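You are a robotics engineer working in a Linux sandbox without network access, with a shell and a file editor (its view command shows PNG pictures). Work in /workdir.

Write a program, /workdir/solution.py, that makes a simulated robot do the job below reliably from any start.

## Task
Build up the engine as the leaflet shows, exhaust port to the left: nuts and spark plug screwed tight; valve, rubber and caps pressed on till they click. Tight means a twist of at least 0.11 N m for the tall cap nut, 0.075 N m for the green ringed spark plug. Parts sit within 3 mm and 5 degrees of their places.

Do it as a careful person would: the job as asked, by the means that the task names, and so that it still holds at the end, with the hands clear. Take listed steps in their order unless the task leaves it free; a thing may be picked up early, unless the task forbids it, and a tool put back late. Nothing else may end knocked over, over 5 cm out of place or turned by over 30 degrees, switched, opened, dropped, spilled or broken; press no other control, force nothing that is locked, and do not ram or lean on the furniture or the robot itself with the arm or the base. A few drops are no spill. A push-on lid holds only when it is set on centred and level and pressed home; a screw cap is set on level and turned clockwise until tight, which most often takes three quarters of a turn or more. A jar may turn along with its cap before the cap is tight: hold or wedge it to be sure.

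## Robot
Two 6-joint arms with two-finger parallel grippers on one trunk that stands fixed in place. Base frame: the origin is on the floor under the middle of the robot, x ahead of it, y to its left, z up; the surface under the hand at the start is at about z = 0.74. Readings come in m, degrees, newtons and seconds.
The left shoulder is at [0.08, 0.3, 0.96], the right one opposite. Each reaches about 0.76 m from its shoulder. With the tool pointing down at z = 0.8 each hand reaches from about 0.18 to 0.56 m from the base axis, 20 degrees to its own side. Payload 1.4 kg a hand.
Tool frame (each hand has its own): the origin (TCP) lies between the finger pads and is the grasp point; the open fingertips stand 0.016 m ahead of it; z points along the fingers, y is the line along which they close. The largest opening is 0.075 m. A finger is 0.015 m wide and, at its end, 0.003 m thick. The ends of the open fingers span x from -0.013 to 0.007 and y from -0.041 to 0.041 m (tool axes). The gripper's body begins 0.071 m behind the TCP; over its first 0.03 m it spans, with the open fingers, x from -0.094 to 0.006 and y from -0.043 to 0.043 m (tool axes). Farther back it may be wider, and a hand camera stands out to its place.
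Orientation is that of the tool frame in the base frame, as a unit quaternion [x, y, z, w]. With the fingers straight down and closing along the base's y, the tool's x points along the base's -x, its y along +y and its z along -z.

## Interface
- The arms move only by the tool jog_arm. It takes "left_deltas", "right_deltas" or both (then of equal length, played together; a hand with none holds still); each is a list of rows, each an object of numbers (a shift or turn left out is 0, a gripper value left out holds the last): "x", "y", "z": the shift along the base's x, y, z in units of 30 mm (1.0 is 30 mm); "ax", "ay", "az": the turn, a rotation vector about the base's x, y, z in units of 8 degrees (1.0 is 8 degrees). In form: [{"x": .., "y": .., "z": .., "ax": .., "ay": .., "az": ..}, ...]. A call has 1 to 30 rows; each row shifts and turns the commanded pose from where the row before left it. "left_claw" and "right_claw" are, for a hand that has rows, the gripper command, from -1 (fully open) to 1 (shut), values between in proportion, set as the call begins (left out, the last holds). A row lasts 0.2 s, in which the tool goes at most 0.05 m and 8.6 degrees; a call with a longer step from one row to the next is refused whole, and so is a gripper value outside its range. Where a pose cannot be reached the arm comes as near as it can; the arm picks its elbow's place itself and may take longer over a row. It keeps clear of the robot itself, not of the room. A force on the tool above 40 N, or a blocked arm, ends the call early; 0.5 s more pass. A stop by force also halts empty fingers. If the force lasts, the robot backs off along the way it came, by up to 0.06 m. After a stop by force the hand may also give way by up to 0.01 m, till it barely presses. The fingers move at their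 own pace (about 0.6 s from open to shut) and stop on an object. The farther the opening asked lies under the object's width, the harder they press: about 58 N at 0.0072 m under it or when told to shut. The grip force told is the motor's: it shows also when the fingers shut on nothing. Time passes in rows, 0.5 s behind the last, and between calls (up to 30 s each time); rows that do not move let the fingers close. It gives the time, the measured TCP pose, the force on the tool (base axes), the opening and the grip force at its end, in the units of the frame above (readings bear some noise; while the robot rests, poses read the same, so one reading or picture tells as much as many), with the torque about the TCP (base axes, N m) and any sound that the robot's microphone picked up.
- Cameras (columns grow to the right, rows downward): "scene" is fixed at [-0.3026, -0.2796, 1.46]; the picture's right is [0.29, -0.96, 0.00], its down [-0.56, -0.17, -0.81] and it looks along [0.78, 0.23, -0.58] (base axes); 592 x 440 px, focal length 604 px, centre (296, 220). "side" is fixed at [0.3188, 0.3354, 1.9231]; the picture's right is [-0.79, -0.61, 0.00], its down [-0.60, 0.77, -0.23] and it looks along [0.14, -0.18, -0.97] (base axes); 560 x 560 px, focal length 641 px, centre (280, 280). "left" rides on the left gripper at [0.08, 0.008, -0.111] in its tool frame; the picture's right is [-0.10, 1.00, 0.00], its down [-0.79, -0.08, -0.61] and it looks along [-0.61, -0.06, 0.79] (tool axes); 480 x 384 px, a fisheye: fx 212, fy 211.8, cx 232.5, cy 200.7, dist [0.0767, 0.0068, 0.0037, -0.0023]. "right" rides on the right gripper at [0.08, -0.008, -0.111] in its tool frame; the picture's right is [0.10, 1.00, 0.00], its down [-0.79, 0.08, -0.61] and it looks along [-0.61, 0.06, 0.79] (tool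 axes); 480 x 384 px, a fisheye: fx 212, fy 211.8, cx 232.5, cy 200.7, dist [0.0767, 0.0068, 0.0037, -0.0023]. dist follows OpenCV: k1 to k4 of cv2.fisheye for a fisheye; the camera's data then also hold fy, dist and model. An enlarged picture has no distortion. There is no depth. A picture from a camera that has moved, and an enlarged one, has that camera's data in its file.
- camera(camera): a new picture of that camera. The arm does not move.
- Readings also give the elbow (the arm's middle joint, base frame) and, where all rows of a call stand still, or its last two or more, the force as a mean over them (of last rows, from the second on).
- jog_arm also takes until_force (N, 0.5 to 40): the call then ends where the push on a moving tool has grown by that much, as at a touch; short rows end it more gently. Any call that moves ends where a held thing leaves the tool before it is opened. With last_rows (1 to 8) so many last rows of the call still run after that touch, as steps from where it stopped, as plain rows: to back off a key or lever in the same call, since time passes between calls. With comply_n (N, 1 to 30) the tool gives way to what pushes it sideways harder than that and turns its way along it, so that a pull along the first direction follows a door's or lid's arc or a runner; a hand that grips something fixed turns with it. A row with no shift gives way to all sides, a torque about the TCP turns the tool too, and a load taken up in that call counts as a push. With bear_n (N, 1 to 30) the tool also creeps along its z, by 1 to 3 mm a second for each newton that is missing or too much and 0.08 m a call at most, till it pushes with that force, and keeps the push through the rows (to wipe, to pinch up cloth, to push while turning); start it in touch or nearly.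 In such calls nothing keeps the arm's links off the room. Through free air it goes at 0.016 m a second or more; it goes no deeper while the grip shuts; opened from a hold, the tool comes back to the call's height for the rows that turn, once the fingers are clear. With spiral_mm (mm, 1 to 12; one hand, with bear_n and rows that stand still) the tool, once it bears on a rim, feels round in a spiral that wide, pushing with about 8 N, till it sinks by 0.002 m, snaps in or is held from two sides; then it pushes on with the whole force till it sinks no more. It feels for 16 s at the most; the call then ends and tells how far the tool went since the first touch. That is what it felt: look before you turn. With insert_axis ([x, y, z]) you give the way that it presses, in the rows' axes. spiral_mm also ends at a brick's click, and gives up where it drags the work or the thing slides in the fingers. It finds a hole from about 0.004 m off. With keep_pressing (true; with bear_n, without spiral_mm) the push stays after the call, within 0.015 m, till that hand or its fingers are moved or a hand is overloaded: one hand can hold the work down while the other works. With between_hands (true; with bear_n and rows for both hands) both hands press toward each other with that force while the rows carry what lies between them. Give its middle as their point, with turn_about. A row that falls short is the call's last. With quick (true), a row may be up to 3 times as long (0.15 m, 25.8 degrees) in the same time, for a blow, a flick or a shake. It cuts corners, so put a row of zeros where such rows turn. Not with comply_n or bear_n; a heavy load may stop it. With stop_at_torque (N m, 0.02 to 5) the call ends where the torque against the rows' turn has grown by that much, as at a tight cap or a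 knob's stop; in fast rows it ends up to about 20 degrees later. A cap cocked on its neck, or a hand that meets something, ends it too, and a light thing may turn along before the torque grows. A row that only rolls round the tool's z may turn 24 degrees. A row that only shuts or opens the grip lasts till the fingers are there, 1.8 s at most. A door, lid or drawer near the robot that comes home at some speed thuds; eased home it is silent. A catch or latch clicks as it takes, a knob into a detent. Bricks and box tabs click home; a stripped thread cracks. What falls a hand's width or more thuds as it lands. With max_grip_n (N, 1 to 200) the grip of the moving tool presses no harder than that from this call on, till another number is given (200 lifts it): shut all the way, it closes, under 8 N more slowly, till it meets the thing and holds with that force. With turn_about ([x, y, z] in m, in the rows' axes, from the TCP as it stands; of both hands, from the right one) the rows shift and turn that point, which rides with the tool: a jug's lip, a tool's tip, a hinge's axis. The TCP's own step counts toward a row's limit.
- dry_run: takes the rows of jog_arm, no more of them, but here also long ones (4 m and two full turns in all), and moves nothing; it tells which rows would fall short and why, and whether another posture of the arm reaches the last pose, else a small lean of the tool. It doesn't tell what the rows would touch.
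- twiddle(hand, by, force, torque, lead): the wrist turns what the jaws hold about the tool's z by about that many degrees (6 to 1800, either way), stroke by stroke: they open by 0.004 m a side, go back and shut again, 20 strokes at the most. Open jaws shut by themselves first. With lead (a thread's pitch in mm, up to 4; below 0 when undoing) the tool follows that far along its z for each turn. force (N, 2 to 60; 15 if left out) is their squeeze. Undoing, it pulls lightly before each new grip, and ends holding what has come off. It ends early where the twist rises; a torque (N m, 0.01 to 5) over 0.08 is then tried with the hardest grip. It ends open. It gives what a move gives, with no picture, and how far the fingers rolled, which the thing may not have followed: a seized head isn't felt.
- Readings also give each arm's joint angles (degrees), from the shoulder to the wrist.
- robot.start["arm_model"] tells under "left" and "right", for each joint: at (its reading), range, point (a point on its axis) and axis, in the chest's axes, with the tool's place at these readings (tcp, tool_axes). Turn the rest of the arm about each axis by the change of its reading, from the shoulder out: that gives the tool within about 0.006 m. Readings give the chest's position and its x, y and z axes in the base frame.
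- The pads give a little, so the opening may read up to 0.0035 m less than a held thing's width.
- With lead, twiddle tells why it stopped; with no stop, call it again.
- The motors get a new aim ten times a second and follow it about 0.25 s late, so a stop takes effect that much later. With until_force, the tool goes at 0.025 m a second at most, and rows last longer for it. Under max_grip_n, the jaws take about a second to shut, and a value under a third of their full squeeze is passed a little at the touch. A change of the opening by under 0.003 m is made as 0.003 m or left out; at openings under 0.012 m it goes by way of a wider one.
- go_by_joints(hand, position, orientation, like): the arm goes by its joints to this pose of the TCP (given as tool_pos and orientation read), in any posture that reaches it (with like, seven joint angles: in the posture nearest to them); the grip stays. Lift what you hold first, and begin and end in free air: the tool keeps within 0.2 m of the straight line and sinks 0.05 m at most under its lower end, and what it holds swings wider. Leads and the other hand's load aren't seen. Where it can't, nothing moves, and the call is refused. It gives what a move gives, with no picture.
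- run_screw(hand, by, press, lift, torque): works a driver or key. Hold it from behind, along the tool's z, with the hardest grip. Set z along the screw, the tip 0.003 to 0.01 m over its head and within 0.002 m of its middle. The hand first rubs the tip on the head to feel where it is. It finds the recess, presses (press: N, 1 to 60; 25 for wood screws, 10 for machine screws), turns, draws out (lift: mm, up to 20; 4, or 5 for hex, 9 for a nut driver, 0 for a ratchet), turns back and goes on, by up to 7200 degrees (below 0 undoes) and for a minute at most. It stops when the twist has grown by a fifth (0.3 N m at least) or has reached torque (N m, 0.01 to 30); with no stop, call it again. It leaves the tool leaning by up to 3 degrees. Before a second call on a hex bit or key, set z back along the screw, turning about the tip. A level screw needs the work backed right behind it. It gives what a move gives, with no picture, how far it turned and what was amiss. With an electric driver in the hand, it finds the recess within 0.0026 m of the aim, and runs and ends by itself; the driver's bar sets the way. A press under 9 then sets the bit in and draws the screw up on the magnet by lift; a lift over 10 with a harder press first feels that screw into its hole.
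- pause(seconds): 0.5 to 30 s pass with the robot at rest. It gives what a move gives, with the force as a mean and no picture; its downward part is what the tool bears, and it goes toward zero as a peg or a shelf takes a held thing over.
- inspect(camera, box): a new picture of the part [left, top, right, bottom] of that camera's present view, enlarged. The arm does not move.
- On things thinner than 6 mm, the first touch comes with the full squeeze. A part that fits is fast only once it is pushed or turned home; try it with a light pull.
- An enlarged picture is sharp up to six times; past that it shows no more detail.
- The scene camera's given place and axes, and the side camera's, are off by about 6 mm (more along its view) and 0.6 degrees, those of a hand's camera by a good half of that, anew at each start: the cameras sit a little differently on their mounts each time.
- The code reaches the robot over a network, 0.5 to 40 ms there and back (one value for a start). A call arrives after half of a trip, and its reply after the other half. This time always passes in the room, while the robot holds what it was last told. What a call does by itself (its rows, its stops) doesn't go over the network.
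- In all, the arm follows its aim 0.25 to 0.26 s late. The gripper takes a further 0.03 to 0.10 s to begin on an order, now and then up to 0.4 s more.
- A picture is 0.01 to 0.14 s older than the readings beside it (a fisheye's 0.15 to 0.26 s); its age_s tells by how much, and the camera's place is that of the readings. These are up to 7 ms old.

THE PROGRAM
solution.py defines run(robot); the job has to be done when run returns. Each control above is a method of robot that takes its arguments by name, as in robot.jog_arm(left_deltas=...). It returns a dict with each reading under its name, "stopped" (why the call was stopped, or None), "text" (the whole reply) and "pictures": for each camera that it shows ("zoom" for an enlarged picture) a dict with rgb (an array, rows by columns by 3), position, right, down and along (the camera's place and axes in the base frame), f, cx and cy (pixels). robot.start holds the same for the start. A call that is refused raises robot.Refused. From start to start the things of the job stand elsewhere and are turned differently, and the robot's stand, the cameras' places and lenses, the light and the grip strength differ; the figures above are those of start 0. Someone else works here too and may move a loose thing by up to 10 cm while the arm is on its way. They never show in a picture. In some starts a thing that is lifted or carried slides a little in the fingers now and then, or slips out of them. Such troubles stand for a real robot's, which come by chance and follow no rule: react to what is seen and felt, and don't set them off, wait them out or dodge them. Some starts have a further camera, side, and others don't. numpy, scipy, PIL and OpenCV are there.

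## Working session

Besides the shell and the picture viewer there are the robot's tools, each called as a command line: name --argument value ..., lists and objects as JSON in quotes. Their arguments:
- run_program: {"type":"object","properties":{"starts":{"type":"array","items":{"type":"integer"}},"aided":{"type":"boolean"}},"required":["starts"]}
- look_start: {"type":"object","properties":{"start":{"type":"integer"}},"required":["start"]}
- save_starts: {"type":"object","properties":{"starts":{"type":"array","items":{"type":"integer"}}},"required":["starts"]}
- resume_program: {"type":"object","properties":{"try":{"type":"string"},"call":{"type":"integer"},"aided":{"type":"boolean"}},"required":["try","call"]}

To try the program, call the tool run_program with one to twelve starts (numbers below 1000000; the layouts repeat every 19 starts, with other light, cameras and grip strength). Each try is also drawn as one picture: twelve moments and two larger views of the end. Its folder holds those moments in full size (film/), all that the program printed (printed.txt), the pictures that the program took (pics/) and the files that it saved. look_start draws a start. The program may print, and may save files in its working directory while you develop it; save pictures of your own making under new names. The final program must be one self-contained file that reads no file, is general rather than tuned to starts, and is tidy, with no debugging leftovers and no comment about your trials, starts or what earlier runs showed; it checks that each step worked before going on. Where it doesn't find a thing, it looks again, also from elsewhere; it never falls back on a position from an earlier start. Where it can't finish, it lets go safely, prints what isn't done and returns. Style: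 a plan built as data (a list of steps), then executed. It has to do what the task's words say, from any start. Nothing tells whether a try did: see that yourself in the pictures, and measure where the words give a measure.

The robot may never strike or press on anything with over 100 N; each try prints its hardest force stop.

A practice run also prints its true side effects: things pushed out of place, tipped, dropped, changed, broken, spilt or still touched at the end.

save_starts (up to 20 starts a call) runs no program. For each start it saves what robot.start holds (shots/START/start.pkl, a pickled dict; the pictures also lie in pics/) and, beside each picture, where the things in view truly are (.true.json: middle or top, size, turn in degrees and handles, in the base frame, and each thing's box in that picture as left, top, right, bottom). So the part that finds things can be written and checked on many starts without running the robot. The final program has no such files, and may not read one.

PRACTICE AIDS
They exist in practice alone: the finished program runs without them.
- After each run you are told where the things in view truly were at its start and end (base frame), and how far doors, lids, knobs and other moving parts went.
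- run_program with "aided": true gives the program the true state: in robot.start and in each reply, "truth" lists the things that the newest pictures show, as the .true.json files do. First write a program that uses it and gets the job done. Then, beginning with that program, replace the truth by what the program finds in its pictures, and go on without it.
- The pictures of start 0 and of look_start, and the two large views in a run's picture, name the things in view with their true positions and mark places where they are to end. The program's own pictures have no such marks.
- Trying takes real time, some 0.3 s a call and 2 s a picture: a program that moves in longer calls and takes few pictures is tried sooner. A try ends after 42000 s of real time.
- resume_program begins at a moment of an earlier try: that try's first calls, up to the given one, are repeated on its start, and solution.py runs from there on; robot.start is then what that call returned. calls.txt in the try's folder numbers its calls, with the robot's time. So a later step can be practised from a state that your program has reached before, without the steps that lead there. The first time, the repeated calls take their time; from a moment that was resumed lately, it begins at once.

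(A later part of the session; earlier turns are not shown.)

View /tmp/a.png

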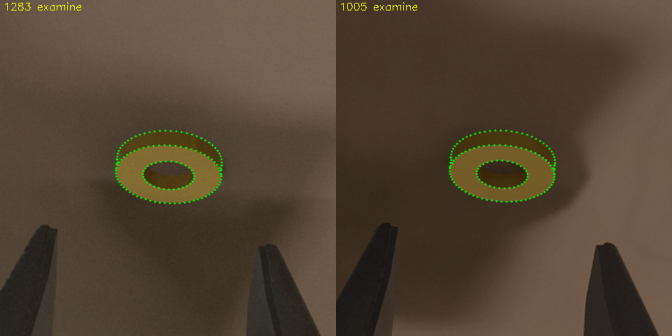

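```bash
cd /workdir; ls; wc -l src/*.py; cat src/a_geometry.py src/b_shapes.py
```

```text
bak
dev
pics
runs
shots
solution.py
src
start0
   279 src/a_geometry.py
   262 src/b_shapes.py
   301 src/c_vision.py
   154 src/d_linkage.py
   513 src/e_arm.py
   187 src/f_start.py
   519 src/g_parts.py
   267 src/gr_finder.py
   166 src/gs_survey.py
   533 src/h_skills.py
    24 src/i_plan.py
   297 src/j_job.py
  3502 total
import collections
import functools
import itertools
import math

import cv2
import numpy as np
from scipy.spatial import ConvexHull
from scipy.spatial.transform import Rotation

cv2.setNumThreads(1)

MM = 1e-3
DEG = math.pi / 180
TABLE = 0.74
X, Y, Z = np.eye(3)


class Trouble(Exception):
    """A step did not come out as it should."""


# ---------------------------------------------------------------- geometry

def unit(v):
    return v / np.maximum(np.linalg.norm(v, axis=-1, keepdims=True), 1e-12)


def norm(v):
    return float(np.linalg.norm(v))


def wrap(angle, period=2 * math.pi):
    return (angle + period / 2) % period - period / 2


def rot(vector):
    return cv2.Rodrigues(np.asarray(vector, float))[0]


def rotvec(matrix):
    return Rotation.from_matrix(matrix).as_rotvec()


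def pose(position=(0, 0, 0), matrix=None):
    T = np.eye(4)
    T[:3, 3] = position
    if matrix is not None:
        T[:3, :3] = matrix
    return T


def turn(axis, angle):
    return pose(matrix=rot(np.asarray(axis, float) * angle))


def inv(T):
    return pose(-T[:3, :3].T @ T[:3, 3], T[:3, :3].T)


def apply(T, points):
    return np.asarray(points, float) @ T[:3, :3].T + T[:3, 3]


def shifted(T, by):
    return pose(T[:3, 3] + by, T[:3, :3])


def about(point, matrix):
    """The motion that turns everything round a point."""
    return pose(point - matrix @ point, matrix)


def nudge(T, step):
    """T moved by a shift and a turn given in its own axes."""
    return T @ pose(step[:3], rot(step[3:]))


def between(A, B):
    """The step, in A's axes, that nudges A to B."""
    D = inv(A) @ B
    return np.r_[D[:3, 3], rotvec(D[:3, :3])]


def gap(A, B):
    """The shift and the turn from A to B, in base axes."""
    return np.r_[B[:3, 3] - A[:3, 3], rotvec(B[:3, :3] @ A[:3, :3].T)]


def blend(A, B, share):
    step = gap(A, B) * share
    return pose(A[:3, 3] + step[:3], rot(step[3:]) @ A[:3, :3])


def swing(a, b):
    """The least turn that takes direction a to direction b."""
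    axis = np.cross(a, b)
    return rot(unit(axis) * math.atan2(norm(axis), float(np.dot(a, b))))


def angle(a, b):
    return math.atan2(norm(np.cross(a, b)), float(np.dot(a, b)))


def heading(v):
    return math.atan2(v[1], v[0])


def compass(yaw):
    return np.array([math.cos(yaw), math.sin(yaw), 0.0])


def polygon(radius, corners, phase=0.0):
    a = phase + np.arange(corners) * 2 * math.pi / corners
    return radius * np.c_[np.cos(a), np.sin(a)]


def rounded(width, depth, radius, steps=4):
    """The outline of a rectangle with round corners."""
    points = []
    for k, (sx, sy) in enumerate([(1, 1), (-1, 1), (-1, -1), (1, -1)]):
        a = (k + np.linspace(0, 1, steps + 1 if radius else 1)) * math.pi / 2
        points.append(np.c_[sx * (width / 2 - radius) + radius * np.cos(a),
                            sy * (depth / 2 - radius) + radius * np.sin(a)])
    return np.vstack(points)


def level(outline, z):
    return np.c_[outline, np.full(len(outline), float(z))]


def at(x=0.0, y=0.0, z=0.0, axis=Z):
    """A place in a shape (mm), with its z along the given axis."""
    return pose((x, y, z), swing(Z, np.asarray(axis, float)))


HERE = at()


class Shape:
    """A rigid thing, drawn in mm: its sharp edges, its round flanks and convex solids with colours."""

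    def __init__(self, spacing):
        self.spacing = spacing
        self.edge_list, self.flank_list, self.hulls, self.colours = [], [], [], []
        self.bore, self.floors = 0.0, []

    def count(self, length, least=1):
        return max(least, round(length / self.spacing))

    def line(self, a, b, place=HERE):
        a, b = apply(place, [a, b])
        n = self.count(norm(b - a))
        share = (np.arange(n)[:, None] + 0.5) / n
        self.edge_list.append(np.c_[(a + share * (b - a)) * MM, np.tile(unit(b - a), (n, 1))])

    def loop(self, outline, z, place=HERE):
        points = level(outline, z)
        for a, b in zip(points, np.roll(points, -1, 0)):
            self.line(a, b, place)

    def ring(self, radius, z, place=HERE):
        circle = polygon(1.0, self.count(2 * math.pi * radius, 12), 0.1)
        along = level(circle @ [[0, 1], [-1, 0]], 0) @ place[:3, :3].T
        self.edge_list.append(np.c_[apply(place, level(circle * radius, z)) * MM, along])

    def flank(self, low, high, place=HERE):
        """The outline of a cone between two (radius, z) pairs; it depends on the viewpoint."""
        n = self.count(abs(high[1] - low[1]))
        share = (np.arange(n) + 0.5) / n
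        radius, z = (low[k] + share * (high[k] - low[k]) for k in (0, 1))
        slope = (high[0] - low[0]) / (high[1] - low[1])
        self.flank_list.append(np.c_[apply(place, np.outer(z, Z)) * MM, np.tile(place[:3, 2], (n, 1)),
                                     radius * MM, np.full(n, slope)])

    def solid(self, points, colour, place=HERE):
        self.hulls.append(apply(place, points) * MM)
        self.colours.append(colour)

    def box(self, low, high, colour, place=HERE):
        self.solid(list(itertools.product(*zip(low, high))), colour, place)

    def plank(self, width, depth, low, high, colour, place=HERE):
        """A block on which other things may rest."""
        self.prism(rounded(width, depth, 0), low, high, colour, place)
        self.floors.append(np.array([*place[:2, 3], width / 2, depth / 2, high]) * MM)

    def lathe(self, profile, colour, place=HERE, rings=None):
        """A convex turned piece through (radius, z) pairs."""
        for k, (radius, z) in enumerate(profile):
            if rings is None or k in rings:
                self.ring(radius, z, place)
        for low, high in zip(profile, profile[1:]):
            if abs(high[1] - low[1]) > 2.2:
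                self.flank(low, high, place)
        self.solid(np.vstack([level(polygon(r, 16), z) for r, z in profile]), colour, place)

    def prism(self, outline, low, high, colour, place=HERE, loops=(0, 1), uprights=True):
        for k in loops:
            self.loop(outline, (low, high)[k], place)
        if uprights:
            for x, y in outline:
                self.line((x, y, low), (x, y, high), place)
        self.solid(np.vstack([level(outline, low), level(outline, high)]), colour, place)

    def slab(self, width, depth, radius, low, high, colour, place=HERE, loops=(0, 1)):
        """A block with round upright corners."""
        self.prism(rounded(width, depth, radius), low, high, colour, place, loops, uprights=False)
        if high - low > 4:
            for x, y in rounded(width - 2 * radius, depth - 2 * radius, 0):
                self.flank((radius, low), (radius, high), place @ at(x, y))

    def finish(self):
        self.edges = np.vstack(self.edge_list + [np.zeros((0, 6))])
        self.flanks = np.vstack(self.flank_list + [np.zeros((0, 8))])
        faces = []
        for points in self.hulls:
            planes = ConvexHull(points).equations
            faces.append(planes[np.unique(planes.round(4) + 0.0, axis=0, return_index=True)[1]])
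        self.planes = np.vstack(faces).astype(np.float32)
        self.first = np.cumsum([0] + [len(f) for f in faces[:-1]])
        self.corners = np.vstack(self.hulls)
        self.low, self.high = self.corners.min(0), self.corners.max(0)
        self.middle = (self.low + self.high) / 2
        skin = np.vstack([self.corners, self.edges[:, :3]])
        skin = skin[np.unique(np.round(skin / self.spacing / (3 * MM)), axis=0, return_index=True)[1]]
        self.skin = np.c_[skin, np.zeros(len(skin))]
        self.radius = float(np.linalg.norm(self.corners - self.middle, axis=1).max())
        return self

    def outline(self, eye):
        """Points and directions of all edges that may show from the eye, and which of them exist."""
        centre, axis = self.flanks[:, :3], self.flanks[:, 3:6]
        radius, slope = self.flanks[:, 6:7], self.flanks[:, 7:8]
        up = np.sum((eye - centre) * axis, 1, keepdims=True)
        out = eye - centre - up * axis
        far = np.linalg.norm(out, axis=1, keepdims=True) + 1e-9
        cosine = (radius + slope * up) / far
        exists = np.abs(cosine[:, 0]) < 0.97
        sine = np.sqrt(1 - np.minimum(cosine ** 2, 1))
        radial = [cosine * out / far + sign * sine * np.cross(axis, out / far) for sign in (1, -1)]
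        points = np.vstack([self.edges[:, :3]] + [centre + radius * r for r in radial])
        along = np.vstack([self.edges[:, 3:]] + [unit(axis + slope * r) for r in radial])
        return points, along, np.r_[np.ones(len(self.edges), bool), exists, exists]

    def entry(self, eye, points, grow):
        """For each ray from the eye to a point and each solid: the share of the way at which it enters."""
        start = self.planes[:, :3] @ eye.astype(np.float32) + self.planes[:, 3] - np.float32(grow)
        rate = self.planes[:, :3] @ (points - eye).T.astype(np.float32)
        rate[np.abs(rate) < 1e-9] = 1e-9
        share = -start[:, None] / rate
        enter = np.maximum.reduceat(np.where(rate < 0, share, np.float32(0)), self.first)
        leave = np.minimum.reduceat(np.where(rate > 0, share, np.float32(1e9)), self.first)
        return np.where(enter < leave, enter, np.inf)

    def hides(self, eye, points, grow):
        way = points - eye
        share = np.clip(way @ (self.middle - eye) / np.sum(way * way, 1), 0, 1)
        near = np.linalg.norm(eye + share[:, None] * way - self.middle, axis=1) < self.radius + 2 * max(grow, 0)
        hidden = np.zeros(len(points), bool)
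        if near.any():
            hidden[near] = self.entry(eye, points[near], grow).min(0) < 1
        return hidden

    def distance(self, points):
        """About how far each point is outside the shape; below zero inside it."""
        heights = self.planes[:, :3] @ points.T.astype(np.float32) + self.planes[:, 3:]
        outside = np.maximum.reduceat(heights, self.first).min(0)
        return np.maximum(outside, self.bore * MM - np.hypot(*points[:, :2].T)) if self.bore else outside

    def gap(self, points, radii):
        """The least gap to a set of balls; gaps over 4 cm are only rough."""
        far = np.linalg.norm(points - np.clip(points, self.low, self.high), axis=1) - radii
        near = far < 0.04
        if near.any():
            far[near] = np.maximum(self.distance(points[near]) - radii[near], np.where(far[near] > 0, far[near], -1))
        return float(far.min())


# ---------------------------------------------------------------- the things (mm)

STUDS = [(29, 29), (-29, -29), (29, -29), (-29, 29)]
DECK, STUD_TOP = 92.0, 184.2


def engine_shape():
    s = Shape(2.5)
    s.plank(269.5, 149.3, 0, 5.6, "red", at(55.1))
    for x, y in itertools.product((-69, 179.2), (-64, 64)):
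        s.prism(polygon(5.5, 6), 5.6, 10.1, "grey", at(x, y), loops=(1,), uprights=False)
    s.slab(86.2, 86.2, 12, 84, DECK, "grey", loops=(1,))
    s.box((-39, -39, 10), (39, 39, 84), "grey")
    s.ring(26.6, DECK)
    for x, y in STUDS:
        s.lathe([(3.2, DECK), (3.2, 167.7)], "black", at(x, y), rings=(1,))
        s.lathe([(3.35, 167.7), (3.35, STUD_TOP)], "grey", at(x, y), rings=(1,))
    for x, y in STUDS[:2]:
        s.ring(5.65, DECK, at(x, y))
    s.lathe([(21.1, 96), (21.1, 130.5), (19.6, 132.2)], "grey", rings=(1, 2))
    for z in (128, 126.4, 124.4, 122.7):
        s.ring(21.1, z)
    s.slab(48, 52.1, 6, 72, 86.2, "grey", at(86), loops=())
    s.loop(rounded(48, 52.1, 6), 88, at(86))
    s.loop(rounded(28.4, 36.5, 0), 88, at(86))
    s.loop(rounded(26.8, 34.8, 0), 87, at(86))
    s.lathe([(13.45, 78), (13.45, 86.2)], "grey", at(140, -12), rings=())
    s.ring(13.45, 88, at(140, -12))
    s.ring(8.15, 87.7, at(140, -12))
    s.lathe([(30.1, -42.2), (34.1, -38.2), (34.1, 38.2), (30.1, 42.2)], "grey", at(128, 0, 42, Y))
    s.lathe([(34.9, 43.4), (34.9, 51.9), (29, 58)], "black", at(0, 0, 42.9, -Y))
    s.solid(np.vstack([level(polygon(r, 12), z) for r, z in ((26, 42), (26, 51), (9, 56))]), "black", at(128, 0, 42, -Y))
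    s.box((0, -26, 10), (110, 26, 72), "grey")
    s.box((-40, -40, 10), (128, 40, 62), "grey")
    for x in (-49, 167):
        s.box((x - 14, -34, 6), (x + 14, 24, 36), "grey")
    return s.finish()


def stud_tips_shape():
    s = Shape(0.8)
    for x, y in STUDS:
        s.lathe([(3.35, 170), (3.35, STUD_TOP)], "grey", at(x, y), rings=(1,))
    return s.finish()


def hexagon(across):
    return polygon(across / math.sqrt(3), 6)


def oil_cap_shape():
    s = Shape(1.0)
    s.lathe([(6.8, 0), (8, 1.2), (8, 10.2)], "yellow")
    s.ring(8.05, 6.3)
    s.ring(8.05, 3.7)
    s.lathe([(13, 10.2), (13, 22.2), (11, 24.2)], "yellow")
    return s.finish()


def valve_shape():
    s = Shape(1.5)
    tip, neck = level(rounded(4, 32, 0), 0), level(rounded(26, 34, 0), 22)
    s.solid(np.vstack([tip, neck, neck + 4 * Z]), "black")
    s.loop(tip[:, :2], 0)
    for low, high in zip(tip, neck):
        s.line(low, high)
    s.slab(44, 48, 6, 26, 34, "grey")
    s.lathe([(13, 34), (13, 43), (12, 44)], "grey")
    s.ring(8.9, 44)
    return s.finish()


def rubber_shape():
    s = Shape(1.2)
    s.lathe([(18, 0), (18, 29), (17, 30)], "black")
    s.lathe([(18.35, 18), (18.35, 25.2)], "grey")
    s.ring(13.3, 30)
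    s.ring(14, 0)
    return s.finish()


def dowel_shape():
    s = Shape(0.8)
    s.lathe([(4.3, 0), (5, 0.5), (5, 15.5), (4.3, 16)], "grey")
    s.ring(3.65, 0)
    s.ring(3.65, 16)
    return s.finish()


def gasket_shape(width, bore, hole, colour):
    s = Shape(2.0)
    s.slab(width, width, 12, 0, 1.5, colour)
    for z in (0, 1.5):
        s.ring(bore, z)
        for x, y in STUDS:
            s.ring(hole, z, at(x, y))
    s.bore = bore
    return s.finish()


def port_shape(s):
    s.lathe([(15, 38), (15, 68)], "grey", at(0, 0, 38, -X), rings=(1,))
    s.ring(11.4, 68, at(0, 0, 38, -X))
    return s.finish()


def barrel_shape(with_port):
    s = Shape(2.5)
    s.lathe([(25.5, 0), (25.5, 10)], "black", rings=(0,))
    for z in np.linspace(10, 71, 7):
        s.slab(94, 94, 12, z, z + 3, "black")
    s.slab(76, 76, 12, 10, 73, "black", loops=())
    s.prism(rounded(76, 76, 12), 73, 74.1, "grey", loops=(1,), uprights=False)
    s.ring(21.2, 74.1)
    for x, y in STUDS:
        s.ring(5.25, 74.1, at(x, y))
    s.bore = 21.2
    return port_shape(s) if with_port else s.finish()


def head_shape():
    s = Shape(2.0)
    s.slab(94, 94, 12, 0, 12, "grey")
    s.ring(7.6, 12)
    for x, y in STUDS:
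        s.ring(4.4, 12, at(x, y))
    sideways = pose(matrix=np.c_[Y, Z, X])
    for side in (1, -1):
        for x, end, top in ((15.1, 46, 14.7), (43, 40, 12.9)):
            outline = np.array([(-end, 12), (end, 12), (end, 18.7), (top, 32), (-top, 32), (-end, 18.7)])
            s.prism(outline, side * x - 1.5, side * x + 1.5, "grey", sideways)
        s.prism(np.array([(17, 12), (46, 12), (46, 18.7), (17, 30.6)]) * [side, 1], -1.5, 1.5, "grey", sideways)
    return s.finish()


def washer_shape():
    s = Shape(0.8)
    s.lathe([(8, 0), (8, 2.5)], "yellow")
    s.ring(3.9, 0)
    s.ring(3.9, 2.5)
    return s.finish()


def nut_shape():
    s = Shape(0.8)
    s.prism(hexagon(13), 0, 24.8, "grey")
    s.solid(np.vstack([level(hexagon(13), 24.8), level(hexagon(11), 26)]), "grey")
    s.loop(hexagon(11), 26)
    s.ring(4.4, 0)
    return s.finish()


def plug_shape():
    s = Shape(1.0)
    s.lathe([(5.5, 0), (6.8, 1), (6.8, 12)], "black", rings=(0, 2))
    s.lathe([(10, 12), (10, 20)], "grey")
    s.prism(hexagon(20.6), 20, 29.2, "grey")
    s.lathe([(6, 29.2), (6, 60.4), (5, 61.9)], "grey")
    s.lathe([(3, 61.9), (3, 69.3)], "grey")
    for z in (33.9, 35, 36.4, 37.5):
        s.ring(6.05, z)
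    return s.finish()


def plug_cap_shape():
    s = Shape(1.0)
    s.lathe([(10.5, 0), (10.5, 36), (7, 46)], "scarlet", rings=(0, 2))
    s.ring(7.8, 0)
    return s.finish()


WASHER_RIBS = [(x, -27) for x in (-75, -25, 25, 75)]
PEGS = [(x, 15) for x in (-75, -25, 25, 75)] + [(-120, 0), (120, 0)]


def board_shape():
    s = Shape(2.5)
    s.plank(279.5, 99.5, 0, 8, "wood")
    for x, y in PEGS:
        s.lathe([(3, 8), (3, 14)], "wood", at(x, y))
    for x, y in WASHER_RIBS:
        s.plank(6, 24, 8, 15, "wood", at(x, y))
    return s.finish()


def rack_shape():
    s = Shape(2.5)
    s.plank(220, 60, 0, 4, "wood")
    for y in (-18, 18):
        s.plank(220, 8, 4, 14, "wood", at(0, y))
    return s.finish()


def block_shape():
    s = Shape(3.0)
    s.plank(140, 140, 0, 28, "wood")
    s.loop(rounded(27.8, 35.8, 0), 28, at(0, 35))
    s.ring(7.45, 28, at(-45, -35))
    s.ring(8.45, 28, at(45, -35))
    return s.finish()


def leaflet_shape():
    s = Shape(6.0)
    face = pose((0, 0, 6.5), rot(X * 60 * DEG)) @ at(0, 150)
    s.prism(rounded(420, 300, 0), -3, 0, "paper", face, loops=(1,), uprights=False)
    s.solid([(x, y, z) for x in (-210, 210) for y, z in ((3, 0), (185, 0), (185, 10), (130, 220))], "paper")
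    return s.finish()


# Along a finger: z, the x of its sloping edge, and the y of its inner and outer faces.
FINGER = np.array([(16, -5.5, -0.1, 2.8), (-10.8, -29.7, 0.7, 7.5), (-28, -45.5, 1.8, 14.7), (-40, -62, 2.6, 19.7),
                   (-46, -77, 3.0, 22.2), (-50, -96, 3.0, 24), (-59, -96, 3.0, 25)])
FINGER_EDGE = 5.5


def finger_shape(side):
    s = Shape(2.0)
    cuts = np.array([[(FINGER_EDGE, side * outer, z), (FINGER_EDGE, side * inner, z), (x, side * inner, z),
                      (x, side * min(outer, 15), z)] for z, x, inner, outer in FINGER])
    for k in range(len(cuts) - 1):
        s.solid(np.vstack(cuts[k:k + 2]), "black")
        for a, b in zip(cuts[k, :3], cuts[k + 1, :3]):
            if k < 3:
                s.line(a, b)
    s.line(cuts[0, 0], cuts[0, 1])
    s.line(cuts[0, 1], cuts[0, 2])
    s.box((-96, -side * 30, -68), (6, side * 25, -59), "black")
    return s.finish()


def palm_shape():
    s = Shape(3.0)
    s.box((-95, -44, -86), (6, 44, -66), "black")
    s.solid(np.vstack([level(polygon(32, 12), z) for z in (-86, -200)]), "black", at(-43.5))
    return s.finish()


def camera_shape():
    s = Shape(3.0)
    s.box((-20, -12, -132), (100, 12, -112), "black")
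    return s.finish()


def finger_balls():
    """Balls (x, y, z, radius) that cover the finger on the +y side; they are finest at the tip."""
    balls = []
    for z in (16, 13, 10, 6, 2, -3, -9, -16, -24, -33, -42, -50, -60):
        far, inner, outer = (np.interp(-z, -FINGER[:, 0], FINGER[:, k]) for k in (1, 2, 3))
        radius = min((outer - inner) / 2, (16 - z) / 8)
        for x in np.linspace(FINGER_EDGE - radius, far + radius, 2 + round((FINGER_EDGE - far) / (4 + 2 * radius))):
            balls += [(x, y, z, radius) for y in {round(inner + radius, 1), round(outer - radius, 1)}]
    return np.array(balls) * MM


FINGER_BALLS = finger_balls()
PALM_BALLS = np.array([(x, y, -74, 14) for x in (-84, -64, -44, -24, -4) for y in (-32, -11, 11, 32)]
                      + [(-43.5, 0, z, 32) for z in (-100, -125, -150, -175)] + [(-80, 0, -95, 18)]
                      + [(x, 0, -124, 10) for x in (0, 18, 36, 54, 70)] + [(88, 0, -121, 21)]) * MM
FINGERS, PALM, CAMERA = {side: finger_shape(side) for side in (1, -1)}, palm_shape(), camera_shape()
```

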